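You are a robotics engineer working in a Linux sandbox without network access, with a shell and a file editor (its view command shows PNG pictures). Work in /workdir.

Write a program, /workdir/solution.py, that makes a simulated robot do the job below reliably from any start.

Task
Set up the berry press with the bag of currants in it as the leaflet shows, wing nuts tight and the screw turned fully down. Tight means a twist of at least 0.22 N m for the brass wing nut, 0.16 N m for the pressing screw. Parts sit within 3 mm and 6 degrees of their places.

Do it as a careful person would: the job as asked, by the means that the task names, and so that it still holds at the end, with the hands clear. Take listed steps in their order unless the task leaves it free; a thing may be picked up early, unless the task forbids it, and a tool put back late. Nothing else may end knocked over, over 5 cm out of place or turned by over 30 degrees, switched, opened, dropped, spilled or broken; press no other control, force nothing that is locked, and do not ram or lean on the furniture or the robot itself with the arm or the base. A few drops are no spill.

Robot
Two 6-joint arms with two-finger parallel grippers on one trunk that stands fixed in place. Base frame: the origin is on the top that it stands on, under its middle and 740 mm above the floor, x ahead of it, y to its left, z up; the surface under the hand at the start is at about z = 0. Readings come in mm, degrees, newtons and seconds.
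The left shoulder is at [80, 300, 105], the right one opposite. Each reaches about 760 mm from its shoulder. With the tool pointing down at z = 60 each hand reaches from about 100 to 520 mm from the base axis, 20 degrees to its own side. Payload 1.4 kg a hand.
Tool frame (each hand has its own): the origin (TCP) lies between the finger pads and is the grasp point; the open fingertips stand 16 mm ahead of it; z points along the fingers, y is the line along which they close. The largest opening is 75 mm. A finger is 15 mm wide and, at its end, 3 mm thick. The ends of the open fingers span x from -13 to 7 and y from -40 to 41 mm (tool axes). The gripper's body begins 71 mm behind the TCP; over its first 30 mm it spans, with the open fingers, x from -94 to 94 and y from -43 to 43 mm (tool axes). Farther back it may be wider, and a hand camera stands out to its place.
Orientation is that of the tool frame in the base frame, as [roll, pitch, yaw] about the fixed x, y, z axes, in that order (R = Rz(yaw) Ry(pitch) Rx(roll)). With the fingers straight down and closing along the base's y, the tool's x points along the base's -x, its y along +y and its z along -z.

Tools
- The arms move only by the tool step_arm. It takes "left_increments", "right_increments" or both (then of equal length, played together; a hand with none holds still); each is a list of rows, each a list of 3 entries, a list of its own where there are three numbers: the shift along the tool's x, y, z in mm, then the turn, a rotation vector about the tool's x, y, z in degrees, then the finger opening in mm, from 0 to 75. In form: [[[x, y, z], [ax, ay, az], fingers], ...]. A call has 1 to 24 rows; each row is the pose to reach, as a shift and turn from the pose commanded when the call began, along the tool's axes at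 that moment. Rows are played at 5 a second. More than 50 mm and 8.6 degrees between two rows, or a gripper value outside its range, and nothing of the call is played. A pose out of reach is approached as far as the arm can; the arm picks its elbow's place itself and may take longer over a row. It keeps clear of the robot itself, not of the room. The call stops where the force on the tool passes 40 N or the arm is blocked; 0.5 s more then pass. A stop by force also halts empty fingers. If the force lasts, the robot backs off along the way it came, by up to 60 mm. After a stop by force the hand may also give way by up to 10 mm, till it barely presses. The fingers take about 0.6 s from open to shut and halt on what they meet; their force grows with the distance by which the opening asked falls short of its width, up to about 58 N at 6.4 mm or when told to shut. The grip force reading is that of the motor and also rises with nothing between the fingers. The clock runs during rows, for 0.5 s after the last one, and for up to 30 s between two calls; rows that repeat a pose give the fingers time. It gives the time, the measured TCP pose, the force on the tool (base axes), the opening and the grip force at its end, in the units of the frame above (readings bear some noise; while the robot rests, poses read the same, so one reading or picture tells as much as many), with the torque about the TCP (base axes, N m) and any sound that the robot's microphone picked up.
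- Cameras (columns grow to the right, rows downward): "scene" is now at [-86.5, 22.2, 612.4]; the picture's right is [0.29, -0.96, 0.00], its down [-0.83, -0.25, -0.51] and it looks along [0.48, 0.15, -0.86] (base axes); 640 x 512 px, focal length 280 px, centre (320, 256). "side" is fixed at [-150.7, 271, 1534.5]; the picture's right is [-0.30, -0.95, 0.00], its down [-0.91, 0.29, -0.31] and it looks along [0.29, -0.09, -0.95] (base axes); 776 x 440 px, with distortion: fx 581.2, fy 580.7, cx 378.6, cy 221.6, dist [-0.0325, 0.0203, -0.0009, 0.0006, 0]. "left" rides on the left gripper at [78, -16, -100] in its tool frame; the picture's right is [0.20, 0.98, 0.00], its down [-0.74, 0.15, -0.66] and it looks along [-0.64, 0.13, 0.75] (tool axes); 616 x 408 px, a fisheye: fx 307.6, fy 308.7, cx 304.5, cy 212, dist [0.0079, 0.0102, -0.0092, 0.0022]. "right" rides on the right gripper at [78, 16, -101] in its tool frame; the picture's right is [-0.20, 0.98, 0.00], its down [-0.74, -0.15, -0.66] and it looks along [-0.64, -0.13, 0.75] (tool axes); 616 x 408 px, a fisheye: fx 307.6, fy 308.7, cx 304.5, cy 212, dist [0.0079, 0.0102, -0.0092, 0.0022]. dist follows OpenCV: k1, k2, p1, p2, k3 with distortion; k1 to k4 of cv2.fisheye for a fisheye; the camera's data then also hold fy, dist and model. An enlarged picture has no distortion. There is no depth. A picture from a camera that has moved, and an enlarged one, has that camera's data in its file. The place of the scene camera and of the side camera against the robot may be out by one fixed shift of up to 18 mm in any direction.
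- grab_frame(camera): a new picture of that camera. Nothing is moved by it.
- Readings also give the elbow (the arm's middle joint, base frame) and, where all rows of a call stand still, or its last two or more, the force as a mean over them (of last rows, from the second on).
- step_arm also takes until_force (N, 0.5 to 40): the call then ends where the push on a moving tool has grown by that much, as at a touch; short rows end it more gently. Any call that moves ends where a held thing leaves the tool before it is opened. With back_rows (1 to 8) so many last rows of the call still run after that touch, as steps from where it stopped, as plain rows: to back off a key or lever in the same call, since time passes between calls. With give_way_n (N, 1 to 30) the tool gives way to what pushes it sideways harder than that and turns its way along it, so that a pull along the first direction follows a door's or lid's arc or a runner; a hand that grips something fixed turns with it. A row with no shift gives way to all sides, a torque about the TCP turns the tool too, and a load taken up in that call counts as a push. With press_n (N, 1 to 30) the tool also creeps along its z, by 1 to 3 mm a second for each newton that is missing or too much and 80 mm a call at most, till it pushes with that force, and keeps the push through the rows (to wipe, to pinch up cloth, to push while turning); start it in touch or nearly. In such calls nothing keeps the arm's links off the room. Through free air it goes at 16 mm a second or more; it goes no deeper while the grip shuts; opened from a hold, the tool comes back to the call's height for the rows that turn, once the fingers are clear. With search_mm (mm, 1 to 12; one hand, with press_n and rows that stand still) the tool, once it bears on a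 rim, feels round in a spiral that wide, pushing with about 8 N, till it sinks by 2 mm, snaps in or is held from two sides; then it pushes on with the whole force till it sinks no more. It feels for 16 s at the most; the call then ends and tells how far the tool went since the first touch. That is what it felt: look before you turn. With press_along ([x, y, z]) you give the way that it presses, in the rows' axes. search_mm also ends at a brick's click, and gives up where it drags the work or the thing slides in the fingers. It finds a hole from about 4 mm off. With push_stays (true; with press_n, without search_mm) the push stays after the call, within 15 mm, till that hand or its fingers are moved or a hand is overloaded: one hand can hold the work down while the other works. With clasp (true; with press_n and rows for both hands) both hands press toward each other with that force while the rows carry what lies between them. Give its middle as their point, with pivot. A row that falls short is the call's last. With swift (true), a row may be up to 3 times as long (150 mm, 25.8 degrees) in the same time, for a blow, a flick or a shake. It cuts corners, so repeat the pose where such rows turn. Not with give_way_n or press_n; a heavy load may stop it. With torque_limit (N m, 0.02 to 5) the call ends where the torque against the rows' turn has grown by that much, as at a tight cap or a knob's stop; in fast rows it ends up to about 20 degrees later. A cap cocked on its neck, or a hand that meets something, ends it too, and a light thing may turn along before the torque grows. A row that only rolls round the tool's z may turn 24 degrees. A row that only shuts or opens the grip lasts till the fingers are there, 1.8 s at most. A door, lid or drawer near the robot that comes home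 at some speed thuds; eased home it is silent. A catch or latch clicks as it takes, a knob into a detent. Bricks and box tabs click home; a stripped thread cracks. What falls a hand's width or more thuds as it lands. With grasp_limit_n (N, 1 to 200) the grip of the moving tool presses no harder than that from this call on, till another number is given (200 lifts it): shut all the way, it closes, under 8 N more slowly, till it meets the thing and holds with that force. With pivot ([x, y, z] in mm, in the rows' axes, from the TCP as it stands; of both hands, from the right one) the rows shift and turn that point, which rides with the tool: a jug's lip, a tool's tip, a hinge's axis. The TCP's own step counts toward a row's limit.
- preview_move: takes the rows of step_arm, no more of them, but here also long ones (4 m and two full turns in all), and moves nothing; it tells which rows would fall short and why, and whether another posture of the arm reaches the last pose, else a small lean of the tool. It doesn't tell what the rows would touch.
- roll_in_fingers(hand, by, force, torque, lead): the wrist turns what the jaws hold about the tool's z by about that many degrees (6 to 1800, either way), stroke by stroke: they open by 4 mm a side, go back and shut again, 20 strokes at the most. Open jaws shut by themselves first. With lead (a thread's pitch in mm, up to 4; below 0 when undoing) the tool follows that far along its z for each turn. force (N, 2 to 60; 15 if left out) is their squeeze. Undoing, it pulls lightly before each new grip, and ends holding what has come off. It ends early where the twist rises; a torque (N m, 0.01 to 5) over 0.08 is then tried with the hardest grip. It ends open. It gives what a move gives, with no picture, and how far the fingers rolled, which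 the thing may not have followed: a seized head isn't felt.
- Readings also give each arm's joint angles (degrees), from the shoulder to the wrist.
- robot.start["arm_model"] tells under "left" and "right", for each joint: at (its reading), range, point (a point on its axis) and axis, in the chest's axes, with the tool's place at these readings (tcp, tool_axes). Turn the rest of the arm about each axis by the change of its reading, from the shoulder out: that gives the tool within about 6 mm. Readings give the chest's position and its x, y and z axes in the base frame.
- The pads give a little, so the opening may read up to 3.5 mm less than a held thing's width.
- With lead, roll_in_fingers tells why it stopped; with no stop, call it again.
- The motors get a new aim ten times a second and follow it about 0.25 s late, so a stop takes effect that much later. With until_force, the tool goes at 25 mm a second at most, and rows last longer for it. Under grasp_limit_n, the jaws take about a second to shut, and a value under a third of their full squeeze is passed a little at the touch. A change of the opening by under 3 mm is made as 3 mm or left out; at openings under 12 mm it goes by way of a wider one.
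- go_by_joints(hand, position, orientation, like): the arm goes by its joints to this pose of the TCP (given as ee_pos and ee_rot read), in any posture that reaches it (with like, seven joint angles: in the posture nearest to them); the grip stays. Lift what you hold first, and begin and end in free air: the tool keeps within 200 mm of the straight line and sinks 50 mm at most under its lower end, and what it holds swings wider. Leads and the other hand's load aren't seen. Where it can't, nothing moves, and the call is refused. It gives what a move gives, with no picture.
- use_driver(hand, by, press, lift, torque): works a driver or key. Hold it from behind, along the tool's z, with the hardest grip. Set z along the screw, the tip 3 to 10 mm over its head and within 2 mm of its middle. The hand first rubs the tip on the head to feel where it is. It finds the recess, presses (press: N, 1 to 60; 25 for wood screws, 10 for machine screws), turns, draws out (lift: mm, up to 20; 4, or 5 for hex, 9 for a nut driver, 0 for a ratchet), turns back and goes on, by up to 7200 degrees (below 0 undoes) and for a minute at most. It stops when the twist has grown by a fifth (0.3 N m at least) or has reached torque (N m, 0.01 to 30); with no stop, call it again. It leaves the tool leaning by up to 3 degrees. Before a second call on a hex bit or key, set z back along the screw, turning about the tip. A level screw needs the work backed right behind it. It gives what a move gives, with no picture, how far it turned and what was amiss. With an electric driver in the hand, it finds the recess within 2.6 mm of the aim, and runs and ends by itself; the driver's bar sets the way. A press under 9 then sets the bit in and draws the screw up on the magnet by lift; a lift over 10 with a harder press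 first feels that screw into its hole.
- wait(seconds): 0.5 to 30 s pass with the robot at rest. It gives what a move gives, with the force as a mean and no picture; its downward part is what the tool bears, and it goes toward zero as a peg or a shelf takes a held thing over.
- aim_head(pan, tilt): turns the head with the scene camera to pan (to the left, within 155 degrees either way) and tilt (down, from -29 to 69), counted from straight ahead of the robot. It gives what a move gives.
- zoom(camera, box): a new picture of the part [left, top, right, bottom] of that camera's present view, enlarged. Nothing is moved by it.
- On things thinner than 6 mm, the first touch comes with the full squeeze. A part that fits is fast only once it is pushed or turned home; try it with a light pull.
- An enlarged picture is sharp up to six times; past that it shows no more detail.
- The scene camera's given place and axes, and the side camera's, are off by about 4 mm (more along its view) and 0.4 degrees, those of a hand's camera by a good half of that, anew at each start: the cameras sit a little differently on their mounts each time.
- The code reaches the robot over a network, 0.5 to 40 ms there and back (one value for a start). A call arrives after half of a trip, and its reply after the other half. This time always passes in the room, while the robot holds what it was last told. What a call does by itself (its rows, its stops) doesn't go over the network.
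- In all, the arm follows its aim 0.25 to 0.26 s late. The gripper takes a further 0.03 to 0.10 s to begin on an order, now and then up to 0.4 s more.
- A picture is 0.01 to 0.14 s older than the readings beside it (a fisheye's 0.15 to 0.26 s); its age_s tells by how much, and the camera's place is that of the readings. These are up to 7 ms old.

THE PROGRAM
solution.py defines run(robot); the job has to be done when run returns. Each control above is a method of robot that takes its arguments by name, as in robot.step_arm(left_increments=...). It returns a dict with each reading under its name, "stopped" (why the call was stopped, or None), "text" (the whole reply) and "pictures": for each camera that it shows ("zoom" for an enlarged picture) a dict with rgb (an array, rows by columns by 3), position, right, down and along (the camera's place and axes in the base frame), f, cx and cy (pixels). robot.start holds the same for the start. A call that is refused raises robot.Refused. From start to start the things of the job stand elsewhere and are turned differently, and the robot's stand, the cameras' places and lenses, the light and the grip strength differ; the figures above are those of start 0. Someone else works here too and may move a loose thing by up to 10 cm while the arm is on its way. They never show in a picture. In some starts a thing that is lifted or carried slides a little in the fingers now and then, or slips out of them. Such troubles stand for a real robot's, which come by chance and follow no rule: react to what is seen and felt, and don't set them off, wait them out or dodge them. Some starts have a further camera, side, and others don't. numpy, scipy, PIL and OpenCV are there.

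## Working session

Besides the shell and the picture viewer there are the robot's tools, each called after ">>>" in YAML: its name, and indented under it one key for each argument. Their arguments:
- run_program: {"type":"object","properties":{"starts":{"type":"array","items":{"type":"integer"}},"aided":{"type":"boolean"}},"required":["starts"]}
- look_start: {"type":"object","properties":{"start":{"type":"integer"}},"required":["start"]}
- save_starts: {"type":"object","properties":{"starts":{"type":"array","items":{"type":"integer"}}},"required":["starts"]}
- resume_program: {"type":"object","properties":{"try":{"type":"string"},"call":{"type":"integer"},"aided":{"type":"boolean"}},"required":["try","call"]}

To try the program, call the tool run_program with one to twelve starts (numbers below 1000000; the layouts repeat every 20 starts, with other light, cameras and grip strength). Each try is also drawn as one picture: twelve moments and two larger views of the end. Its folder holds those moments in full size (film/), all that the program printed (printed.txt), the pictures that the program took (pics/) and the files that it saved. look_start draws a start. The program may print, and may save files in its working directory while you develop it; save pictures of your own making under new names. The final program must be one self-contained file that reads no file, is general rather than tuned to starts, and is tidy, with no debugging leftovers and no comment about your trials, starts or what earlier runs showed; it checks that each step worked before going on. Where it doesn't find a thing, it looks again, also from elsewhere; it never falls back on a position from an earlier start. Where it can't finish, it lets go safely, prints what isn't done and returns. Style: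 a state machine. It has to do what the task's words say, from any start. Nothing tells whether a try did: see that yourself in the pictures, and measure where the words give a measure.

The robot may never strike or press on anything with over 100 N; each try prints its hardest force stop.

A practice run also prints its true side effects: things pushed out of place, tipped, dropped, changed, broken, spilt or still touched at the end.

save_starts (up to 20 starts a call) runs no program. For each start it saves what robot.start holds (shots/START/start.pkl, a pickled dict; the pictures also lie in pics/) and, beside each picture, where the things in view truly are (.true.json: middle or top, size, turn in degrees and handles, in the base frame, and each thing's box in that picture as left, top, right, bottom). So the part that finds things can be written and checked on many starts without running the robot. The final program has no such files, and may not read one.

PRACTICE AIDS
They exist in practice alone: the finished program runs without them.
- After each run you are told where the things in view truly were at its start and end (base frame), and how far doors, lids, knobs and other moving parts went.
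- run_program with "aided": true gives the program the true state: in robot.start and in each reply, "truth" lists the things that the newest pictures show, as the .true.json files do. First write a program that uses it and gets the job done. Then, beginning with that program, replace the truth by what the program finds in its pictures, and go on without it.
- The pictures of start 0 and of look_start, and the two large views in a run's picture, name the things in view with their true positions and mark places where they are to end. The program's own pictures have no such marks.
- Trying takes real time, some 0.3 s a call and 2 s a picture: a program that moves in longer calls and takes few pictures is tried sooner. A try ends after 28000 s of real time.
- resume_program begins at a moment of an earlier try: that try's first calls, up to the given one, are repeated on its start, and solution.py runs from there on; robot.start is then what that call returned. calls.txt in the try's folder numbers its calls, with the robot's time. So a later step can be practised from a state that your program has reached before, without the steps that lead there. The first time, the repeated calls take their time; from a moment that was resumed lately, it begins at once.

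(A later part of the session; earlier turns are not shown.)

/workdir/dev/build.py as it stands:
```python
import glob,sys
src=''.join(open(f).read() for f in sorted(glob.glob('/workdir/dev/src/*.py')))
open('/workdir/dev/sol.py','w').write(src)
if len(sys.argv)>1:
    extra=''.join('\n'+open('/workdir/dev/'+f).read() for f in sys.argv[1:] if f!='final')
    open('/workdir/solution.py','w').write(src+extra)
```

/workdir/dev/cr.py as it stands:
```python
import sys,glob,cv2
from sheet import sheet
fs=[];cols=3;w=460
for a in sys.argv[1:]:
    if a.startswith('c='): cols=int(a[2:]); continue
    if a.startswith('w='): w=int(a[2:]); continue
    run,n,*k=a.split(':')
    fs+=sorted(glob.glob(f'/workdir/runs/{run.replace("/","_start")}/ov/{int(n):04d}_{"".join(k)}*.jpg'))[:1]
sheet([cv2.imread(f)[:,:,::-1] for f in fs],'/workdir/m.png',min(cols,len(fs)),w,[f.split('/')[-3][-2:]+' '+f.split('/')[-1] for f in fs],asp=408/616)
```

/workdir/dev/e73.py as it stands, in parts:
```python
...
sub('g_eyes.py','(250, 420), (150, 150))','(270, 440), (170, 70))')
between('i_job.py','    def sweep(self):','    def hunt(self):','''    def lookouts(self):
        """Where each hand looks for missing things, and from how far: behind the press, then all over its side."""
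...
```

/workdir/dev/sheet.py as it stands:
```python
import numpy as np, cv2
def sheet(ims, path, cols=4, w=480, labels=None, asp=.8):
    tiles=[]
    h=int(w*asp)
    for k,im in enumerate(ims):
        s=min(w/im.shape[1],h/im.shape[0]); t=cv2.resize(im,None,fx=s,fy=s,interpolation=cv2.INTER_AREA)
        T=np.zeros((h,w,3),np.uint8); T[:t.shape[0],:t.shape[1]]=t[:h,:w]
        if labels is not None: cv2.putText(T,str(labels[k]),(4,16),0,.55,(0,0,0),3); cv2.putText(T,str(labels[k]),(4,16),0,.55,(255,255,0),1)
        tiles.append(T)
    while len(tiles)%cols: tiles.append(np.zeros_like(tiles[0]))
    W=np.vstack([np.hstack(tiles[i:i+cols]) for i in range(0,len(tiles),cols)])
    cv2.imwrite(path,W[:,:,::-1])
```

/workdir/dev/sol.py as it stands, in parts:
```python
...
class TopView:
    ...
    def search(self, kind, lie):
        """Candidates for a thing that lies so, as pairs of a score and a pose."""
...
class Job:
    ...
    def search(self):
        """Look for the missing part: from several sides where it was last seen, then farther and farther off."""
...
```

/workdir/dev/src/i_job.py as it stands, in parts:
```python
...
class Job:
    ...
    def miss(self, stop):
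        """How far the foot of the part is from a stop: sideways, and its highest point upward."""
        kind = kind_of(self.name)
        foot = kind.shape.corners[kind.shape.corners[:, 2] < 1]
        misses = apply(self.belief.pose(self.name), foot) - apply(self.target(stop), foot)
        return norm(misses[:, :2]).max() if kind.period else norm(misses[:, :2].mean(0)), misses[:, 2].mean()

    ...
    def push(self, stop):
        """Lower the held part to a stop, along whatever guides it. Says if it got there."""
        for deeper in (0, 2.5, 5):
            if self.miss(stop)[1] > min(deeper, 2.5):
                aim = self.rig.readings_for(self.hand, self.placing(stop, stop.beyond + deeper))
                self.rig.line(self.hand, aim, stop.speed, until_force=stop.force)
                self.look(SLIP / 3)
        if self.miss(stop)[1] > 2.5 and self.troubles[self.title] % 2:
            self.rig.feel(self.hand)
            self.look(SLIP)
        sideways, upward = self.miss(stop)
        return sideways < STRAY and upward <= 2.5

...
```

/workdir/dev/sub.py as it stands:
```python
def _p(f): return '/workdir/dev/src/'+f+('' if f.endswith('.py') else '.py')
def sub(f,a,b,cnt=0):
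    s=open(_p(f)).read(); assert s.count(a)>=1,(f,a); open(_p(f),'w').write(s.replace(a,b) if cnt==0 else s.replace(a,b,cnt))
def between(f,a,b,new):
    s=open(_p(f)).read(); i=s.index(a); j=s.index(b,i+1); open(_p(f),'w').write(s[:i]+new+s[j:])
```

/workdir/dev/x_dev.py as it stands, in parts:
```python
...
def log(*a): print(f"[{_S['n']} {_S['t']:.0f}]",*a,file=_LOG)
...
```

```bash
cd /workdir/dev; export OMP_NUM_THREADS=1; W=150 ./lg 055_start115 479 560 'tint|>|see . (press|foot|holder|half|pin|screw)' | head -50; W=150 ./lg 054_start113 712 850 'tint|>|sift|see . (press|foot|holder|half|screw|yoke)' | grep -v "== \(stir\|wind\)" | head -70
```

```text
[479 706] resumed /workdir/runs/054_start115/st/0479_705.50_plan.pkl 0.3968118785068733
[479 706] == plan | right nut nut 1 wall 0
[479 706] == search | right nut nut 2 wall 0
[482 709] discover r nut 2 334.2 -150.0 0.0 NO 1s
[485 716] sift 0.30L q0.47 t112 509 -54 12
[485 716] discover s nut 2 334.2 -150.0 0.0 NO 1s
[488 724] discover r nut 2 334.2 -150.0 0.0 NO 0s
[490 727] discover r nut 2 334.2 -150.0 0.0 NO 1s
[496 744] sift 0.34L q0.66 t68 488 -63 25 | 0.30L q0.59 t68 489 -63 24 | 0.33L q0.55 t68 483 -61 28 | 0.32L q0.37 t90 498 -60 21
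[496 744] discover l nut 2 334.2 -150.0 0.0 FOUND 490.3 -59.0 25.5 tilt 69 1s
[501 760] see r nut 2 NO q0.36 v0.99 inn -19.7 9.0 8.2 1.8 4.9 -1.0 | at 489.7 -48.7 21.6
[504 766] see r nut 2 NO q0.41 v0.91 inn -5.8 2.8 0.7 4.6 -8.1 -14.7 | at 489.7 -48.7 21.6
[506 769] see r nut 2 NO q0.31 v1.00 inn -39.3 14.2 -5.8 10.7 1.6 2.8 | at 489.7 -48.7 21.6
[506 769] sift 0.49L q0.63 t0 502 -67 11 | 0.49 q0.61 t0 502 -67 11 | 0.48L q0.60 t0 497 -72 21 | 0.41L q0.58 t32 490 -74 25
[506 769] sift 0.49L q0.60 t0 502 -71 11 | 0.46L q0.54 t23 500 -68 14 | 0.47L q0.52 t23 500 -68 14 | 0.46L q0.49 t23 500 -72 14
[506 769] discover r nut 2 490.3 -59.0 0.0 FOUND 499.9 -70.2 13.8 tilt 4 1s
[508 774] see r nut 2 OK q0.64 v1.00 inn 2.4 1.0 -1.6 2.7 -0.9 -1.0 | at 500.4 -69.7 2.4
[510 779] see r nut 2 OK q0.63 v1.00 inn 0.3 -0.2 -3.0 1.3 -0.3 -0.3 | at 500.3 -69.6 1.9
[510 779] == audit | right nut nut 2 wall 47
[512 782] == plan | right nut nut 2 wall 50
[512 782] == approach | right nut nut 2 right lean 24 w21 cost 2.5 final True wall 50
[514 786] see r nut 2 OK q0.60 v0.99 inn 2.0 1.3 -0.9 1.4 -0.4 0.2 | at 500.4 -67.8 1.4
[514 786] == grasp | right nut nut 2 wall 53
[516 787] see r nut 2 OK q0.57 v0.98 inn 0.9 1.2 -2.3 2.1 -0.3 0.1 | at 500.0 -67.1 0.4
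[518 789] see r nut 2 OK q0.56 v0.99 inn 0.7 -0.0 -1.1 0.2 -0.1 -0.2 | at 500.3 -66.8 -0.1
[520 790] see r nut 2 OK q0.50 v1.01 inn 0.4 0.3 -0.1 0.6 -0.4 0.4 | at 500.2 -66.7 -0.1
[523 792] see r nut 2 OK q0.61 v0.61 inn 0.6 -0.6 -0.1 0.7 -0.5 -0.4 | at 500.5 -67.1 21.8
[523 792] == carry | right nut nut 2 wall 59
[525 797] see r nut 2 OK q0.65 v0.66 inn -1.1 0.4 0.0 -0.1 0.1 1.2 | press 0.8 -98.9 192.0 0.1 -0.1 -14.0
[525 797] == fit | right nut nut 2 wall 64
[527 798] see r nut 2 OK q0.67 v0.66 inn -0.7 0.5 0.1 0.1 -0.2 0.4 | press -1.7 -99.5 179.6 0.2 0.2 -14.6
[529 800] see r nut 2 OK q0.64 v0.66 inn -0.9 0.2 0.6 0.1 0.0 0.2 | press -0.6 -99.2 179.9 0.1 0.3 -15.1
[531 801] see r nut 2 OK q0.67 v0.66 inn -0.5 0.2 0.2 0.5 0.0 0.1 | press 0.3 -99.8 179.9 0.1 -0.0 -15.2
[533 803] see r nut 2 OK q0.68 v0.68 inn -0.8 0.0 0.7 0.3 -0.3 0.1 | press 0.1 -100.4 169.9 0.1 -0.4 -15.3
[533 803] == release | right nut nut 2 wall 72
[535 805] == check | right nut nut 2 wall 73
[536 805] see r nut 2 OK q0.73 v1.00 inn -0.9 -0.7 0.0 0.7 -0.4 0.3 | press 0.8 -100.1 168.4 0.4 -0.4 -14.8
[536 805] == plan | right nut nut 2 wall 74
[536 805] == prepare_nut | right nut nut 2 wall 74
[536 805] == plan | screw nut 2 wall 74
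[536 805] FINAL {'grid': '-0.4 0.6 30.3 0.8 0.3 0.6', 'left half': '0.0 0.9 35.7 0.0 -0.5 89.5', 'right half': '-0.5 -0.1 36.4 0.0 -0.2 -91.0', 'front
[713 1079] == release | screw screw wall 1386
[716 1083] == check | screw screw wall 1391
[717 1083] see r pin 1 OK q0.63 v0.56 inn 0.7 0.8 -1.0 0.8 0.3 -1.5 | press -70.1 1.1 51.9 -0.7 -0.8 30.1
[717 1083] see r pin 1 OK q0.63 v0.56 inn 0.7 0.8 -1.0 0.8 0.3 -1.5 | press -70.1 1.1 51.9 -0.7 -0.8 30.1
[717 1083] see r pin 2 NO | press 72.0 3.6 53.0 0.1 0.2 30.4
[717 1083] see r pin 2 NO | press 72.0 3.6 53.0 0.1 0.2 30.4
[717 1083] == hunt | screw screw wall 1393
[720 1087] == search | screw screw wall 1402
[722 1094] discover r screw 352.6 -48.5 0.0 NO 2s
[725 1103] discover s screw 352.6 -48.5 0.0 NO 2s
[728 1113] discover r screw 352.6 -48.5 0.0 FOUND 327.5 -165.6 -5.8 tilt 85 2s
[737 1130] discover r screw 352.6 -48.5 0.0 FOUND 360.7 -164.8 71.7 tilt 129 2s
[749 1162] discover l screw 352.6 -48.5 0.0 FOUND 378.4 50.7 73.0 tilt 136 2s
[760 1183] discover s screw 490.0 0.0 0.0 FOUND 409.8 55.0 38.7 tilt 62 3s
[772 1216] discover r screw 450.0 -180.0 0.0 NO 2s
[774 1222] discover s screw 190.0 0.0 0.0 FOUND 70.8 -133.7 10.0 tilt 86 1s
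[779 1235] == audit | screw screw wall 1537
[781 1238] see r pin 1 OK q0.66 v0.67 inn 2.0 -0.0 -2.2 -0.8 0.4 1.7 | press -69.4 0.5 51.9 -0.8 -0.8 30.0
[781 1238] see r pin 1 OK q0.66 v0.67 inn 2.0 -0.0 -2.2 -0.8 0.4 1.7 | press -69.4 0.5 51.9 -0.8 -0.8 30.0
[781 1238] see r pin 2 OK q0.84 v0.41 inn 0.1 -0.6 -0.2 -0.3 1.0 0.2 | press 72.4 3.6 53.0 0.1 0.2 30.4
[781 1238] see r pin 2 OK q0.84 v0.41 inn 0.1 -0.6 -0.2 -0.3 1.0 0.2 | press 72.4 3.6 53.0 0.1 0.2 30.4
[781 1238] == plan | screw screw wall 1541
[781 1238] == approach | back pin pin 2 right lean 40 w14.8 cost 4.5 final True wall 1541
[783 1241] see r pin 2 OK q0.68 v0.12 inn -0.9 0.8 -0.1 1.1 0.1 0.3 | press 72.2 3.6 52.9 0.1 0.2 15.4
[783 1241] == grasp | back pin pin 2 wall 1544
[785 1242] see r pin 2 NO | press 72.3 3.6 53.0 0.1 0.2 15.4
[787 1244] see r pin 2 NO | press 72.3 3.6 53.0 0.1 0.2 15.4
[789 1245] see r pin 2 NO | press 72.2 3.6 52.9 0.2 -0.0 15.4
[789 1245] see r pin 2 NO | press 72.2 3.6 52.9 0.2 -0.0 15.4
[789 1245] == fit | back pin pin 2 wall 1550
[791 1247] see r pin 2 NO | press 72.4 3.1 52.8 0.3 -0.1 15.3
[791 1247] see r pin 2 NO | press 72.4 3.1 52.8 0.3 -0.1 15.3
[792 1248] !! Trouble the pin does not go into its place
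[792 1248] == recover | back pin pin 2 wall 1556
[793 1248] see r pin 2 NO | press 72.1 3.3 52.8 0.2 -0.1 15.3
[793 1248] see r pin 2 NO | press 72.1 3.3 52.8 0.2 -0.1 15.3
[794 1248] see r pin 2 NO | press 72.0 3.1 51.7 0.2 -0.0 14.6
[794 1248] see r pin 2 NO | press 72.0 3.1 51.7 0.2 -0.0 14.6
[794 1248] == release | back pin pin 2 wall 1559
[796 1252] == check | back pin pin 2 wall 1561
[797 1252] see r pin 1 NO | press -70.1 0.1 52.0 -0.8 -0.8 30.0
[797 1252] see r pin 1 NO | press -70.1 0.1 52.0 -0.8 -0.8 30.0
[797 1252] see r pin 2 OK q0.45 v0.15 inn -0.5 0.5 2.8 -0.1 -0.1 -0.3 | press 72.5 3.0 55.3 -0.3 -0.1 14.5
[797 1252] see r pin 2 OK q0.45 v0.15 inn -0.5 0.5 2.8 -0.1 -0.1 -0.3 | press 72.5 3.0 55.3 -0.3 -0.1 14.5
[800 1255] see r pin 1 OK q0.68 v0.68 inn 1.8 0.2 -2.3 -0.5 0.1 2.7 | press -69.9 -0.2 51.9 -0.8 -0.8 30.0
[800 1255] see r pin 1 OK q0.68 v0.68 inn 1.8 0.2 -2.3 -0.5 0.1 2.7 | press -69.9 -0.2 51.9 -0.8 -0.8 30.0
[800 1255] see r pin 2 OK q0.82 v0.44 inn -0.4 -1.2 -1.9 -0.9 0.7 0.2 | press 72.4 2.8 53.5 0.1 -0.1 14.5
[800 1255] see r pin 2 OK q0.82 v0.44 inn -0.4 -1.2 -1.9 -0.9 0.7 0.2 | press 72.4 2.8 53.5 0.1 -0.1 14.5
[800 1255] == plan | screw pin 2 wall 1566
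[800 1255] == approach | back pin pin 2 right lean 24 w14.8 cost 2.5 final True wall 1566
[802 1258] see r pin 2 OK q0.75 v0.53 inn -0.2 0.2 -0.7 0.5 0.7 0.9 | press 72.3 2.9 53.3 0.2 0.1 -0.5
[802 1258] == grasp | back pin pin 2 wall 1569
[804 1260] see r pin 2 OK q0.82 v0.44 inn -0.5 -0.1 -0.6 -0.2 1.5 -0.3 | press 72.1 2.9 53.1 0.2 0.4 -0.5
[806 1261] see r pin 2 OK q0.74 v0.38 inn -1.4 -0.4 0.1 -0.9 0.3 0.8 | press 72.1 2.8 52.9 0.1 0.3 -0.5
[808 1262] see r pin 2 OK q0.74 v0.35 inn -1.2 0.3 0.3 -0.1 0.4 0.2 | press 72.1 2.8 52.9 0.1 0.3 -0.5
[810 1264] see r pin 2 OK q0.71 v0.16 inn -0.9 0.7 0.9 0.5 0.3 -0.6 | press 72.1 3.2 53.2 -0.2 0.1 -0.5
[810 1264] see r pin 2 OK q0.71 v0.16 inn -0.9 0.7 0.9 0.5 0.3 -0.6 | press 72.1 3.2 53.2 -0.2 0.1 -0.5
[810 1264] == fit | back pin pin 2 wall 1578
[812 1265] see r pin 2 OK q0.85 v0.11 inn 0.0 -0.3 -0.3 -0.4 1.3 -0.1 | press 71.8 2.9 53.2 0.3 0.5 -0.1
[812 1265] see r pin 2 OK q0.85 v0.11 inn 0.0 -0.3 -0.3 -0.4 1.3 -0.1 | press 71.8 2.9 53.2 0.3 0.5 -0.1
[814 1266] see r pin 2 OK q0.91 v0.09 inn 0.9 -0.3 -0.7 0.4 1.0 0.2 | press 71.6 3.0 53.2 0.8 0.3 -0.1
[814 1266] see r pin 2 OK q0.91 v0.09 inn 0.9 -0.3 -0.7 0.4 1.0 0.2 | press 71.6 3.0 53.2 0.8 0.3 -0.1
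[816 1268] see r pin 2 NO | press 71.9 2.6 53.1 0.8 -0.2 -0.0
[816 1268] see r pin 2 NO | press 71.9 2.6 53.1 0.8 -0.2 -0.0
[817 1269] !! Trouble the pin does not go into its place
[817 1269] == recover | back pin pin 2 wall 1597
[818 1269] see r pin 2 OK q0.70 v0.14 inn -0.5 0.1 0.3 0.7 0.0 0.1 | press 71.8 2.4 53.7 0.2 -0.1 -0.2
[818 1269] see r pin 2 OK q0.70 v0.14 inn -0.5 0.1 0.3 0.7 0.0 0.1 | press 71.8 2.4 53.7 0.2 -0.1 -0.2
[818 1269] == release | back pin pin 2 wall 1598
[820 1272] == check | back pin pin 2 wall 1600
```

```bash
cd /workdir/dev; export OMP_NUM_THREADS=1; W=175 ./lg 054_start113 692 717 'tint|sift|see . (foot|holder|half|pin)'; python3 cr.py 054/113:703:screw 054/113:709:screw 054/113:712:screw 054/113:717:screw c=2 w=616; ls /workdir/runs/054_start113/ov | awk -F_ '$1>=698 && $1<=717' | grep screw
```

```text
[692 1053] >r 1r 0.0 0.0 -0.0 g54 @ 343.8 -140.1 186.0 F 2.3 1.5 2.3 M 0.00 -0.01 -0.05 gap 54.4 0.0 
[693 1055] >r 9r -4.1 -6.9 -1.2 | -24.0 0.7 -54.1 g54 @ 341.7 -146.2 187.6 F 2.7 2.5 1.4 M -0.06 0.03 -0.08 gap 54.4 0.0 
[693 1055] == leave | right nut nut 2 wall 1351
[694 1057] >r 5r -14.8 1.5 -28.3 g54 @ 343.3 -145.8 221.1 F -3.7 -2.3 -3.9 M 0.01 -0.07 -0.02 gap 54.4 0.1 
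[695 1057] see r press OK q0.76 v0.17 inn 0.1 -0.3 0.2 -0.2 0.1 -0.2 | at 349.1 -48.8 0.0
[695 1057] see r nut 2 OK q0.65 v0.84 inn 1.6 -1.8 -2.0 -0.9 0.1 0.4 | press -0.0 -99.9 158.1 -0.2 0.3 51.0
[695 1057] == plan | screw nut 2 wall 1353
[695 1057] == approach | screw screw right lean 24 w13.4 cost 2.9 final True wall 1353
[696 1061] >r 14r 167.6 -368.2 63.7 | 39.5 -0.8 86.7 g29 @ 390.8 -521.1 71.6 F 0.0 0.0 1.8 M 0.04 0.06 0.01 gap 29.4 0.1 
[697 1061] see r screw OK q0.52 v1.00 inn -1.0 1.3 -1.9 -0.2 0.7 0.3 | at 416.3 -567.5 6.7
[697 1061] == grasp | screw screw wall 1357
[698 1062] >r 5r -1.1 -0.3 26.9 | 0.4 -0.5 1.2 g29 @ 397.5 -531.6 45.4 F 0.2 -0.5 1.6 M 0.05 0.03 0.05 gap 29.4 0.1 
[699 1062] see r screw OK q0.58 v1.00 inn -1.2 0.5 -0.9 -0.3 -0.0 -0.1 | at 415.8 -568.2 6.7
[700 1064] >r 4r 0.2 -2.8 17.4 | -0.2 -0.2 0.0 g29 @ 398.2 -539.3 29.3 F 0.3 0.1 1.7 M 0.02 0.01 -0.04 gap 29.4 0.1 
[701 1064] see r screw OK q0.58 v1.00 inn -0.2 -0.2 -0.5 -0.0 -0.2 -0.2 | at 415.8 -568.3 6.7
[702 1065] >r 3r 0.0 0.0 0.0 g0 grasp_limit_n=60 @ 398.6 -539.4 28.9 F -2.4 1.4 0.4 M -0.11 -0.01 -0.05 gap 13.8 57.2 
[703 1066] >r 4r -9.5 1.6 -23.1 g0 @ 397.0 -539.4 50.3 F 0.9 -0.5 -4.3 M -0.04 -0.02 0.02 gap 13.6 56.6 
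[704 1066] see r screw OK q0.71 v0.87 inn -1.8 -0.0 -1.0 -1.0 0.8 -6.6 | at 412.9 -570.0 28.5
[704 1066] == carry | screw screw wall 1365
[705 1072] >r 24r 282.9 128.1 -328.6 | -34.0 67.9 161.6 g0 @ 378.2 -133.2 248.9 F 0.5 0.3 0.1 M 0.13 0.06 0.03 gap 13.6 57.2 
[706 1074] >r 8r -86.3 -12.7 -60.4 | 9.8 -3.5 -40.1 g0 @ 325.9 -46.1 223.2 F -0.9 3.8 -2.2 M 0.01 0.01 -0.01 gap 13.6 57.0 
[707 1074] see r press OK q0.72 v0.14 inn 0.2 -1.2 0.8 0.2 -0.1 -0.2 | at 349.1 -48.8 0.0
[707 1074] see r yoke OK q0.75 v0.40 inn 0.7 -1.7 1.0 -0.3 -1.0 0.2 | press 0.4 0.8 143.7 0.0 -0.1 -0.1
[707 1074] see r screw OK q0.85 v0.88 inn 1.7 -1.2 -0.3 -0.0 -0.0 -0.7 | press -3.7 4.2 168.9 -1.8 -0.0 -104.8
[707 1074] == fit | screw screw wall 1377
[708 1076] >r 5r -1.6 3.8 4.4 | 0.3 1.0 1.0 g0 @ 327.9 -50.6 220.4 F -0.4 0.1 -1.3 M 0.05 0.08 -0.03 gap 13.6 57.2 
[709 1076] see r press OK q0.71 v0.15 inn 0.2 -0.3 -0.7 -0.1 0.1 0.0 | at 349.1 -48.8 -0.0
[709 1076] see r yoke OK q0.72 v0.40 inn 0.3 -0.2 -0.2 -0.0 -0.7 0.1 | press 0.5 0.7 143.8 -0.0 -0.3 -0.1
[709 1076] see r screw OK q0.87 v0.88 inn 0.5 0.3 0.3 -0.2 -0.0 -0.0 | press -1.0 1.0 166.8 0.2 1.3 -105.3
[710 1078] >r 5r -0.1 -0.4 1.0 | -0.1 0.6 -0.8 g0 @ 328.4 -51.7 218.6 F -2.4 1.9 -0.8 M 0.22 0.09 -0.07 gap 13.6 56.8 
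[711 1078] see r press OK q0.75 v0.15 inn -0.3 -0.7 0.1 0.1 0.0 0.1 | at 349.1 -48.8 0.0
[711 1078] see r yoke OK q0.71 v0.41 inn 0.0 -0.0 0.0 -0.1 -0.3 -0.0 | press 0.6 0.8 143.8 -0.0 -0.3 -0.1
[711 1078] see r screw OK q0.85 v0.90 inn 0.5 -0.3 -0.1 -0.0 -0.1 -0.0 | press -0.2 0.8 164.7 1.1 1.6 -105.4
[712 1079] >r 4r -10.1 0.3 4.8 | -0.3 0.3 -1.4 g0 until_force=14 @ 330.1 -52.4 210.3 F -2.1 3.7 0.7 M 0.41 0.09 -0.12 gap 13.6 56.9 
[713 1079] see r press OK q0.70 v0.16 inn 0.4 -0.6 -0.4 0.1 -0.0 0.0 | at 349.1 -48.8 0.0
[713 1079] see r yoke OK q0.71 v0.42 inn 0.2 0.2 0.0 -0.2 -0.4 -0.1 | press 0.7 0.9 143.8 -0.1 -0.4 -0.1
[713 1079] see r screw OK q0.85 v0.87 inn 0.2 0.5 -0.2 -1.3 -0.4 -0.7 | press 1.8 0.9 156.8 1.5 2.6 -106.3
[713 1079] == release | screw screw wall 1386
[714 1080] >r 2r 3.2 1.6 0.3 | 0.2 0.6 2.6 g0 @ 331.1 -53.3 211.0 F -1.7 4.5 -0.7 M 0.23 0.05 -0.08 gap 13.8 56.8 
[715 1081] >r 1r 0.0 -0.0 0.0 g29 @ 331.3 -53.1 212.1 F -1.6 -0.1 -2.9 M 0.21 -0.06 -0.13 gap 29.8 0.0 
[716 1083] >r 5r -1.5 -0.2 -38.9 | -0.5 -0.2 0.6 g29 @ 295.6 -47.8 221.4 F 2.2 -4.0 -3.8 M 0.07 0.09 0.03 gap 29.8 0.0 
[716 1083] == check | screw screw wall 1391
[717 1083] see r press OK q0.72 v0.15 inn -1.4 1.0 -0.1 0.3 0.0 0.2 | at 349.1 -48.8 0.0
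[717 1083] see r screw NO q0.30 v1.02 inn -5.1 -0.3 6.9 -0.5 -8.4 4.1 | press 3.6 0.3 156.3 -0.0 0.0 -106.8
[717 1083] == hunt | screw screw wall 1393
0699_screw_ok.jpg
0701_screw_ok.jpg
0704_screw_ok.jpg
0707_screw_ok.jpg
0709_screw_ok.jpg
0711_screw_ok.jpg
0713_screw_ok.jpg
0717_screw_no.jpg
```

```bash
cd /workdir/dev; export OMP_NUM_THREADS=1; cat > sc.py <<'E'
import sys,glob,re,numpy as np
kind=sys.argv[3]
for f in sorted(glob.glob('/workdir/runs/0*_start*/log.txt')):
    r=f.split('/')[-2]
    if not int(sys.argv[1])<=int(r[:3])<=int(sys.argv[2]): continue
    L=open(f).read().split('\n'); st=''; see=mv=None; n=0; out=None
    for l in L:
        if m:=re.search(r'== (\w+) \| (.*) wall',l):
            prev,st=st,m[1]
            if st=='fit': n=0
            if st=='release' and prev=='fit' and m[2].startswith(kind): out=f'{r[:3]}/{r[9:]:>3} n{n} {see} | {mv}'
        elif m:=re.search(r'see . '+kind+r'(?: \d)? (OK|NO).*press (.*)',l):
            see=m[1]+' '+m[2]
            if st=='check' and out: print(out,'=>',m[1],' '.join(m[2].split()[:5])); out=None
        elif st=='fit' and (m:=re.search(r'until_force.* F (\S+ \S+ \S+) M (\S+ \S+ \S+) gap \S+ \S+ (.*)',l)): n+=1; mv=f'F {m[1]} M {m[2]} {"STOP" if "stop" in m[3] else ""}'
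E
python3 sc.py 40 54 screw
```

```text
040/ 70 n1 OK 1.8 2.4 154.4 0.6 -0.3 45.3 | F 3.2 1.6 3.0 M -0.14 0.15 0.02  => OK 1.1 3.4 154.0 1.3 0.3
040/ 71 n1 OK 1.3 0.5 154.7 0.2 -0.6 -90.1 | F -2.3 -2.7 -0.1 M 0.10 0.10 0.03  => OK 1.7 0.1 154.3 0.3 -0.9
040/ 72 n1 OK 1.1 0.3 154.9 0.6 -0.8 -74.4 | F 0.1 0.9 -0.3 M -0.04 0.15 -0.08  => OK 1.4 -0.2 154.5 0.3 -0.9
040/ 73 n1 OK 2.4 -0.4 155.0 0.7 -1.4 -104.6 | F -1.3 -0.4 1.4 M 0.05 0.23 -0.04  => OK 2.9 -0.7 154.7 0.2 -1.8
040/ 74 n1 OK 1.8 0.1 155.0 1.2 -0.8 -73.8 | F -4.3 -3.1 0.8 M -0.06 0.20 0.02  => OK 0.6 -0.4 154.8 0.1 -0.0
040/ 78 n1 OK 3.1 2.7 155.5 3.4 -1.0 -60.1 | F -0.5 0.5 0.4 M -0.09 0.15 0.01  => OK 3.5 2.4 154.0 2.3 -1.3
041/ 75 n1 OK 1.5 -0.9 155.2 0.4 -0.8 -104.8 | F -3.1 -2.7 -3.9 M 0.01 -0.02 -0.01  => OK 2.7 -1.0 154.8 0.5 -1.3
041/ 76 n1 OK 2.2 0.0 155.1 0.4 -0.9 -104.8 | F -1.2 -4.3 -2.4 M 0.00 -0.07 0.07  => OK 1.7 -1.0 155.1 -0.3 -1.3
041/ 77 n1 OK -1.1 0.9 157.2 0.1 0.7 -59.9 | F -0.4 -0.9 0.3 M -0.04 0.10 -0.04  => OK 1.1 -0.7 154.7 0.1 -0.9
041/ 79 n1 OK 0.9 -0.6 154.9 0.5 -0.5 -105.4 | F 0.4 3.7 -0.2 M -0.17 0.05 -0.01  => OK 2.3 -1.6 154.8 0.3 -1.8
041/ 80 n1 OK 0.6 0.5 155.4 0.2 -0.3 -89.8 | F 0.2 7.5 2.4 M -0.15 0.08 -0.01  => OK 1.8 0.2 154.6 0.9 -1.5
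041/ 81 n1 OK 2.1 -0.1 155.1 0.4 -1.1 -90.1 | F 0.4 -5.1 1.6 M 0.09 0.18 0.02  => OK 3.1 0.8 154.2 1.5 -0.7
043/ 82 n1 OK 0.7 -0.3 154.9 0.6 -0.7 -59.3 | F -1.8 0.6 0.3 M -0.07 0.19 -0.13  => OK 2.8 1.2 154.4 1.9 -1.3
043/ 83 n1 OK 1.7 -0.5 155.9 0.2 -0.2 -74.7 | F -0.9 -0.4 -0.3 M -0.02 0.11 -0.03  => OK 1.1 -0.2 154.6 -0.1 0.2
043/ 84 n1 OK 1.7 0.5 156.7 1.2 0.0 -59.1 | F -0.6 1.4 -1.0 M 0.03 0.02 -0.04  => OK 1.7 1.1 154.6 1.3 -0.3
043/ 85 n1 OK 1.9 -0.6 155.1 1.1 -1.1 -106.6 | F 1.1 -3.9 -2.3 M 0.02 -0.09 0.05 STOP => OK 2.4 -1.8 155.2 0.6 -2.0
043/ 86 n1 OK 1.3 -0.0 154.5 0.8 -0.8 -74.7 | F -6.2 -1.3 2.1 M -0.09 0.19 -0.08  => OK 1.7 -0.1 154.4 0.7 -0.7
043/ 87 n1 OK 0.9 0.1 154.8 0.5 -0.4 -121.0 | F -1.9 1.3 -0.2 M 0.09 0.08 -0.01  => OK 3.2 -1.6 154.3 1.1 -2.4
045/ 88 n1 OK 0.1 -2.6 155.9 -0.8 -0.9 -148.9 | F 1.2 1.7 0.8 M 0.10 0.08 0.04  => OK -0.5 -3.3 154.5 -1.0 -1.4
045/ 89 n1 OK 0.8 -0.1 155.2 0.3 -1.0 -73.4 | F -3.5 -3.9 0.8 M -0.08 0.26 -0.09  => OK 2.1 1.1 154.8 1.5 -0.3
045/ 90 n1 OK 1.8 0.8 154.4 0.7 -0.3 45.4 | F 3.0 1.9 3.9 M -0.06 0.25 -0.01  => OK 2.4 3.3 152.9 1.6 -0.2
045/ 91 n1 OK 1.3 -0.5 156.2 0.1 0.8 -90.2 | F -0.5 -0.3 -1.2 M 0.05 0.04 -0.01  => OK 2.8 -1.1 154.3 0.2 -1.7
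045/ 92 n1 OK 1.4 0.6 155.1 0.7 -0.2 -106.5 | F -0.2 5.9 1.3 M 0.01 0.19 0.01  => OK 0.7 -1.0 154.6 -0.7 -0.8
045/ 93 n1 OK 1.3 0.7 155.2 0.9 -0.4 -105.7 | F -2.3 0.1 -0.2 M 0.13 0.22 0.08  => OK 1.7 1.3 154.5 0.8 -0.2
047/ 94 n1 OK 2.0 0.7 155.8 0.8 -0.7 -74.8 | F -1.1 -0.3 -1.0 M 0.01 0.09 -0.02  => OK 3.1 1.1 154.5 1.0 -0.9
047/ 95 n1 OK 1.6 -0.6 154.8 0.5 -0.6 -105.0 | F -4.8 -3.6 -2.1 M 0.17 0.08 0.03  => OK 3.1 -0.3 154.5 1.3 -1.2
047/ 96 n1 OK 0.4 0.7 157.3 0.4 -0.4 -104.9 | F 0.1 -0.7 0.8 M 0.01 0.08 0.04  => OK 2.0 -0.1 154.8 0.4 -1.0
047/ 97 n1 OK 2.6 0.1 154.9 1.5 -1.7 -59.4 | F -5.0 3.2 -1.8 M -0.24 0.15 -0.08  => OK 1.5 0.8 154.6 1.5 -0.4
047/ 98 n1 OK 1.2 1.5 155.2 1.1 -0.7 -60.9 | F -1.7 1.8 1.8 M -0.22 0.26 0.04  => OK 1.6 0.8 154.4 0.1 -0.2
047/ 99 n1 OK 0.7 -0.0 155.1 0.8 -0.5 -105.1 | F 0.2 2.3 0.2 M -0.04 0.16 0.00  => OK 2.5 -1.7 154.6 0.5 -2.3
050/100 n1 OK 1.6 0.3 156.6 1.1 -1.9 -89.9 | F 1.2 6.0 -0.1 M -0.01 0.05 -0.02  => OK 2.2 0.5 154.2 1.3 -1.2
050/102 n1 OK 1.8 1.3 154.3 0.7 -1.0 -59.8 | F -0.1 -3.1 0.9 M -0.05 0.17 0.01  => OK 2.9 1.9 155.0 2.3 -1.4
050/103 n1 OK 1.0 0.4 156.3 -0.0 -0.3 -74.8 | F -0.1 -1.1 -1.0 M 0.03 0.08 -0.04  => OK 1.6 -0.2 154.6 0.3 -0.3
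050/104 n1 OK 0.3 0.2 156.1 0.6 0.2 -60.5 | F -0.2 -1.6 -1.7 M 0.00 0.07 0.05  => OK 2.6 -1.0 154.4 0.2 -2.3
050/105 n1 OK 1.2 -1.0 155.2 0.5 -0.9 -105.0 | F -1.6 1.3 -0.9 M 0.03 0.11 -0.04  => OK 0.0 -0.6 154.7 -0.5 -0.3
052/106 n1 OK 1.4 -0.1 154.7 0.9 -1.1 -74.6 | F -3.4 -2.3 1.2 M -0.03 0.22 -0.06  => OK 2.3 1.0 154.5 2.0 -0.9
052/107 n1 OK 2.4 -0.6 155.5 0.5 0.1 -116.5 | F -3.5 2.8 3.1 M 0.06 0.14 0.00  => OK 2.8 -1.4 154.1 1.0 -2.4
052/108 n1 OK 1.4 -1.0 157.2 0.1 0.5 -149.8 | F -0.8 1.2 2.8 M 0.14 0.12 -0.03  => OK 0.7 -2.4 154.8 -0.7 -1.7
052/109 n1 OK 1.9 0.4 154.8 0.8 -0.5 -74.4 | F -2.1 1.7 0.2 M -0.09 0.19 0.01  => OK 2.0 -1.2 155.5 0.4 -1.3
052/110 n1 OK 1.7 1.8 154.8 0.5 -0.4 45.4 | F 3.2 3.0 1.8 M -0.15 0.11 -0.01  => OK 2.5 4.4 153.0 1.6 -0.1
053/111 n1 OK 1.3 0.9 155.0 0.5 -1.0 -90.2 | F -1.4 -0.2 0.7 M -0.05 0.14 -0.04  => OK 0.1 -0.6 154.3 -0.4 -0.5
054/112 n1 OK 1.0 -0.7 155.9 -0.7 0.1 -73.8 | F 0.1 -0.3 0.3 M 0.00 0.10 -0.02  => OK 3.7 1.6 154.6 2.8 -1.6
054/113 n1 OK 1.8 0.9 156.8 1.5 2.6 -106.3 | F -2.1 3.7 0.7 M 0.41 0.09 -0.12  => NO 3.6 0.3 156.3 -0.0 0.0
054/113 n1 OK 2.3 0.1 154.8 0.9 -1.3 -105.0 | F -1.7 1.8 0.9 M 0.06 0.29 -0.05  => OK 2.4 -0.2 154.3 0.1 -1.4
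054/114 n1 OK 1.4 1.1 154.6 0.6 -0.6 -74.9 | F -0.7 -1.1 0.4 M 0.00 0.24 -0.08  => OK 1.7 -0.2 154.9 0.1 -1.0
054/115 n1 OK 2.0 0.0 156.3 1.2 0.6 -105.9 | F -1.4 0.6 1.5 M 0.14 0.11 -0.03  => OK 3.2 -0.4 154.6 1.1 -1.1
054/116 n1 OK 2.0 0.0 155.2 1.0 -1.4 -105.2 | F -0.6 2.5 0.8 M -0.01 0.30 0.01  => OK 1.8 -0.4 154.9 0.0 -1.2
054/117 n1 OK 1.8 2.2 155.7 0.9 0.4 -61.9 | F -0.2 -2.4 1.0 M 0.08 0.00 0.03 STOP => OK 0.7 -0.3 154.6 -0.2 -0.5
```

```bash
cd /workdir/dev; export OMP_NUM_THREADS=1; cat > e74.py <<'E'
from sub import *
sub('i_job.py','if self.miss(stop)[1] > min(deeper, 2.5):','if self.miss(stop)[1] > min(deeper, 2.5) - stop.beyond:')
E
python3 e74.py; sed -i "s/m\[2\].startswith(kind)/kind in m[2]/" sc.py; for k in nut yoke disc bag grid; do echo $k $(python3 sc.py 43 54 $k | wc -l) $(python3 sc.py 43 54 $k | grep -c "=> NO"); done; W=170 ./lg 054_start114 226 262 'tint|sift|see . (foot|holder|press|half)' | awk '!s[$0]++' | head -50
```

```text
nut 71 0
yoke 47 0
disc 37 0
bag 38 0
grid 36 0
[226 282] see r pin 2 OK q0.83 v0.67 inn 0.9 -0.2 0.2 -0.1 -2.0 0.6 | at 273.9 -307.6 6.0
[227 283] >r 3r 0.0 0.0 0.0 g0 grasp_limit_n=60 @ 269.0 -304.0 88.1 F -2.7 -1.8 0.9 M 0.01 0.09 0.07 gap 13.3 55.8 
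[228 285] >r 6r -26.8 1.3 -36.1 g0 @ 268.4 -304.1 133.0 F 0.4 -1.0 -2.8 M 0.00 -0.04 0.01 gap 13.3 55.8 
[229 285] see r pin 2 OK q0.85 v0.75 inn 1.7 0.5 -0.4 -0.1 -1.7 0.2 | at 275.4 -308.7 50.5
[229 285] == carry | back pin pin 2 wall 422
[230 289] >r 20r 5.4 374.2 -93.1 | -26.9 3.0 -35.8 g0 @ 419.8 40.9 219.5 F 0.5 0.1 0.0 M -0.01 0.05 0.05 gap 13.3 55.5 
[231 289] see r pin 2 OK q0.89 v0.75 inn 1.2 -0.7 0.1 -0.1 -0.1 0.0 | press 74.6 0.9 135.6 -0.0 -0.6 15.4
[231 289] == fit | back pin pin 2 wall 428
[232 291] >r 5r 10.4 0.6 11.8 | -0.0 0.6 0.3 g0 @ 417.6 41.2 201.0 F 4.8 5.1 2.5 M -0.02 0.04 0.00 gap 13.3 55.5 
[233 291] see r pin 2 OK q0.84 v0.74 inn -0.9 0.0 -0.1 -0.2 0.4 0.1 | press 70.5 -0.0 115.8 -0.6 0.7 15.3
[234 293] >r 5r -1.5 -0.2 -2.1 | -0.2 -0.7 0.6 g0 @ 416.9 40.9 203.1 F 5.1 5.2 2.3 M 0.01 0.05 0.02 gap 13.3 56.3 
[235 293] see r pin 2 OK q0.81 v0.77 inn -0.6 0.1 0.4 -0.2 -0.3 0.2 | press 70.3 0.4 118.0 0.0 0.2 14.6
[236 295] >r 5r -0.7 -0.0 -0.2 | -0.1 -0.2 -0.1 g0 @ 417.6 42.0 203.2 F 4.6 5.1 2.2 M -0.01 0.05 0.06 gap 13.3 56.3 
[237 295] see r pin 2 OK q0.81 v0.76 inn 0.3 0.1 0.1 -0.1 -0.8 0.3 | press 71.7 1.3 118.2 0.0 -0.3 14.6
[238 297] >r 5r 0.1 -0.6 -0.8 | -0.0 0.3 -0.1 g0 @ 417.6 40.1 203.6 F 4.1 4.9 2.6 M -0.03 0.06 0.00 gap 13.3 55.5 
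[239 297] see r pin 2 OK q0.82 v0.74 inn 0.2 0.0 0.6 -0.1 -0.2 0.1 | press 70.9 0.2 118.5 0.2 -0.3 14.6
[240 298] >r 6r 4.8 -0.3 7.1 | 0.1 0.3 -0.1 g0 until_force=8 @ 418.4 40.3 203.6 F -3.6 -3.2 -4.8 M 0.00 -0.04 -0.05 gap 13.3 55.8 STOP 3 (right hand): force
[241 298] see r pin 2 OK q0.86 v0.75 inn -0.1 -0.2 -0.5 -0.1 0.4 -0.5 | press 71.1 0.6 118.5 0.1 0.1 14.7
[242 300] >r 7r 7.2 -0.5 8.5 | 0.1 -0.1 -0.1 g0 until_force=8 @ 417.2 40.9 198.6 F -1.6 -2.7 -3.0 M 0.03 -0.01 -0.02 gap 13.3 55.7 STOP 3 (right hand): force
[243 300] see r pin 2 OK q0.83 v0.71 inn -1.6 0.2 0.3 -0.0 1.2 0.2 | press 69.3 -0.0 113.8 -0.0 1.0 14.9
[244 301] >r 6r 5.6 -0.4 7.4 | 0.1 -1.0 0.0 g0 until_force=8 @ 418.1 40.8 198.2 F -3.8 -3.8 -4.2 M 0.00 -0.03 -0.01 gap 13.3 55.9 STOP 2 (right hand): force
[245 301] see r pin 2 OK q0.83 v0.70 inn -1.1 -0.0 0.2 -0.0 -0.1 0.5 | press 69.8 0.8 113.6 0.4 0.7 14.8
[246 303] >r 8r -13.7 1.1 -16.4 | -0.2 0.1 -0.9 g0 @ 419.0 40.9 218.8 F -4.2 -3.4 -3.8 M 0.05 -0.02 -0.04 gap 13.3 56.0 
[246 303] !! Trouble the pin does not go into its place
[246 303] == recover | back pin pin 2 wall 452
[247 303] see r pin 2 OK q0.87 v0.75 inn 2.1 -0.1 -0.2 -0.0 -1.0 -0.1 | press 73.4 1.8 134.2 0.4 -0.9 15.4
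[248 304] >r 4r -8.6 0.8 -12.2 g0 @ 418.8 41.0 229.4 F 0.6 0.1 -0.4 M 0.02 0.01 0.01 gap 13.3 56.3 right hand out of reach, approached as far as the arm can: row 3 (row 3
[248 304] == carry | back pin pin 2 wall 454
[249 306] >r 4r 8.3 -1.3 8.5 | 0.5 0.9 0.6 g0 @ 416.5 40.1 218.0 F -3.3 -3.8 -3.7 M 0.01 0.00 -0.01 gap 13.3 55.5 
[250 306] see r pin 2 OK q0.86 v0.74 inn 0.1 -0.1 -0.3 0.0 0.1 -0.1 | press 70.0 -1.2 132.9 -0.1 0.4 14.9
[250 306] == fit | back pin pin 2 wall 457
[251 308] >r 5r 8.2 0.9 11.4 | -0.1 -0.2 0.0 g0 @ 415.3 41.1 201.2 F 6.1 5.7 4.1 M 0.03 0.05 -0.04 gap 13.3 55.6 
[252 308] see r pin 2 OK q0.83 v0.72 inn -0.7 0.0 0.2 -0.1 0.6 0.1 | press 68.4 -0.3 115.5 -0.5 1.0 15.0
[253 310] >r 5r -1.7 -0.6 -2.0 | -0.0 -1.0 0.6 g0 @ 415.5 39.7 204.2 F 0.5 -1.2 -1.4 M 0.02 0.03 0.03 gap 13.3 56.1 
[254 310] see r pin 2 OK q0.83 v0.77 inn -0.6 -0.1 0.2 0.1 0.4 0.4 | press 69.1 -1.5 118.8 -0.1 0.5 14.7
[255 311] >r 5r -0.5 1.3 0.5 | -0.1 -0.5 -0.0 g0 @ 415.7 41.3 203.4 F 5.0 4.6 2.3 M -0.03 0.03 0.06 gap 13.3 55.9 
[256 311] see r pin 2 OK q0.85 v0.75 inn -0.6 -0.1 0.1 0.2 0.5 -0.4 | press 69.2 0.4 118.3 0.1 0.5 14.6
[257 313] >r 5r -0.3 -0.5 -0.1 | 0.2 -0.5 0.0 g0 @ 416.7 41.2 203.0 F 4.4 4.6 3.2 M -0.02 0.05 0.04 gap 13.3 56.3 
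[258 313] see r pin 2 OK q0.82 v0.76 inn 0.7 0.1 0.1 -0.0 -1.0 0.1 | press 71.8 0.0 118.0 -0.0 -0.7 14.3
[259 315] >r 5r -0.0 0.0 -1.1 | -0.1 0.7 -0.0 g0 @ 416.1 40.2 204.5 F 4.2 4.8 3.4 M -0.05 0.03 0.00 gap 13.3 56.3 
[260 315] see r pin 2 OK q0.79 v0.77 inn 0.5 -0.2 -0.4 0.1 -0.0 0.3 | press 70.2 -0.4 119.1 0.0 -0.4 14.4
[261 317] >r 6r 5.0 -0.5 7.6 | 0.0 0.3 0.0 g0 until_force=8 @ 417.6 40.0 197.4 F -1.4 -0.6 -0.4 M -0.01 0.00 0.00 gap 13.3 56.5 
[262 317] see r pin 2 OK q0.83 v0.69 inn -1.8 0.2 0.6 -0.0 0.2 0.1 | press 70.2 0.6 112.4 0.2 -0.2 14.5
```

```bash
cd /workdir/dev; export OMP_NUM_THREADS=1; ./cf; python3 build.py x_dev.py; python3 unused.py; awk 'length>120' src/*.py
```

```text
(no output)
```

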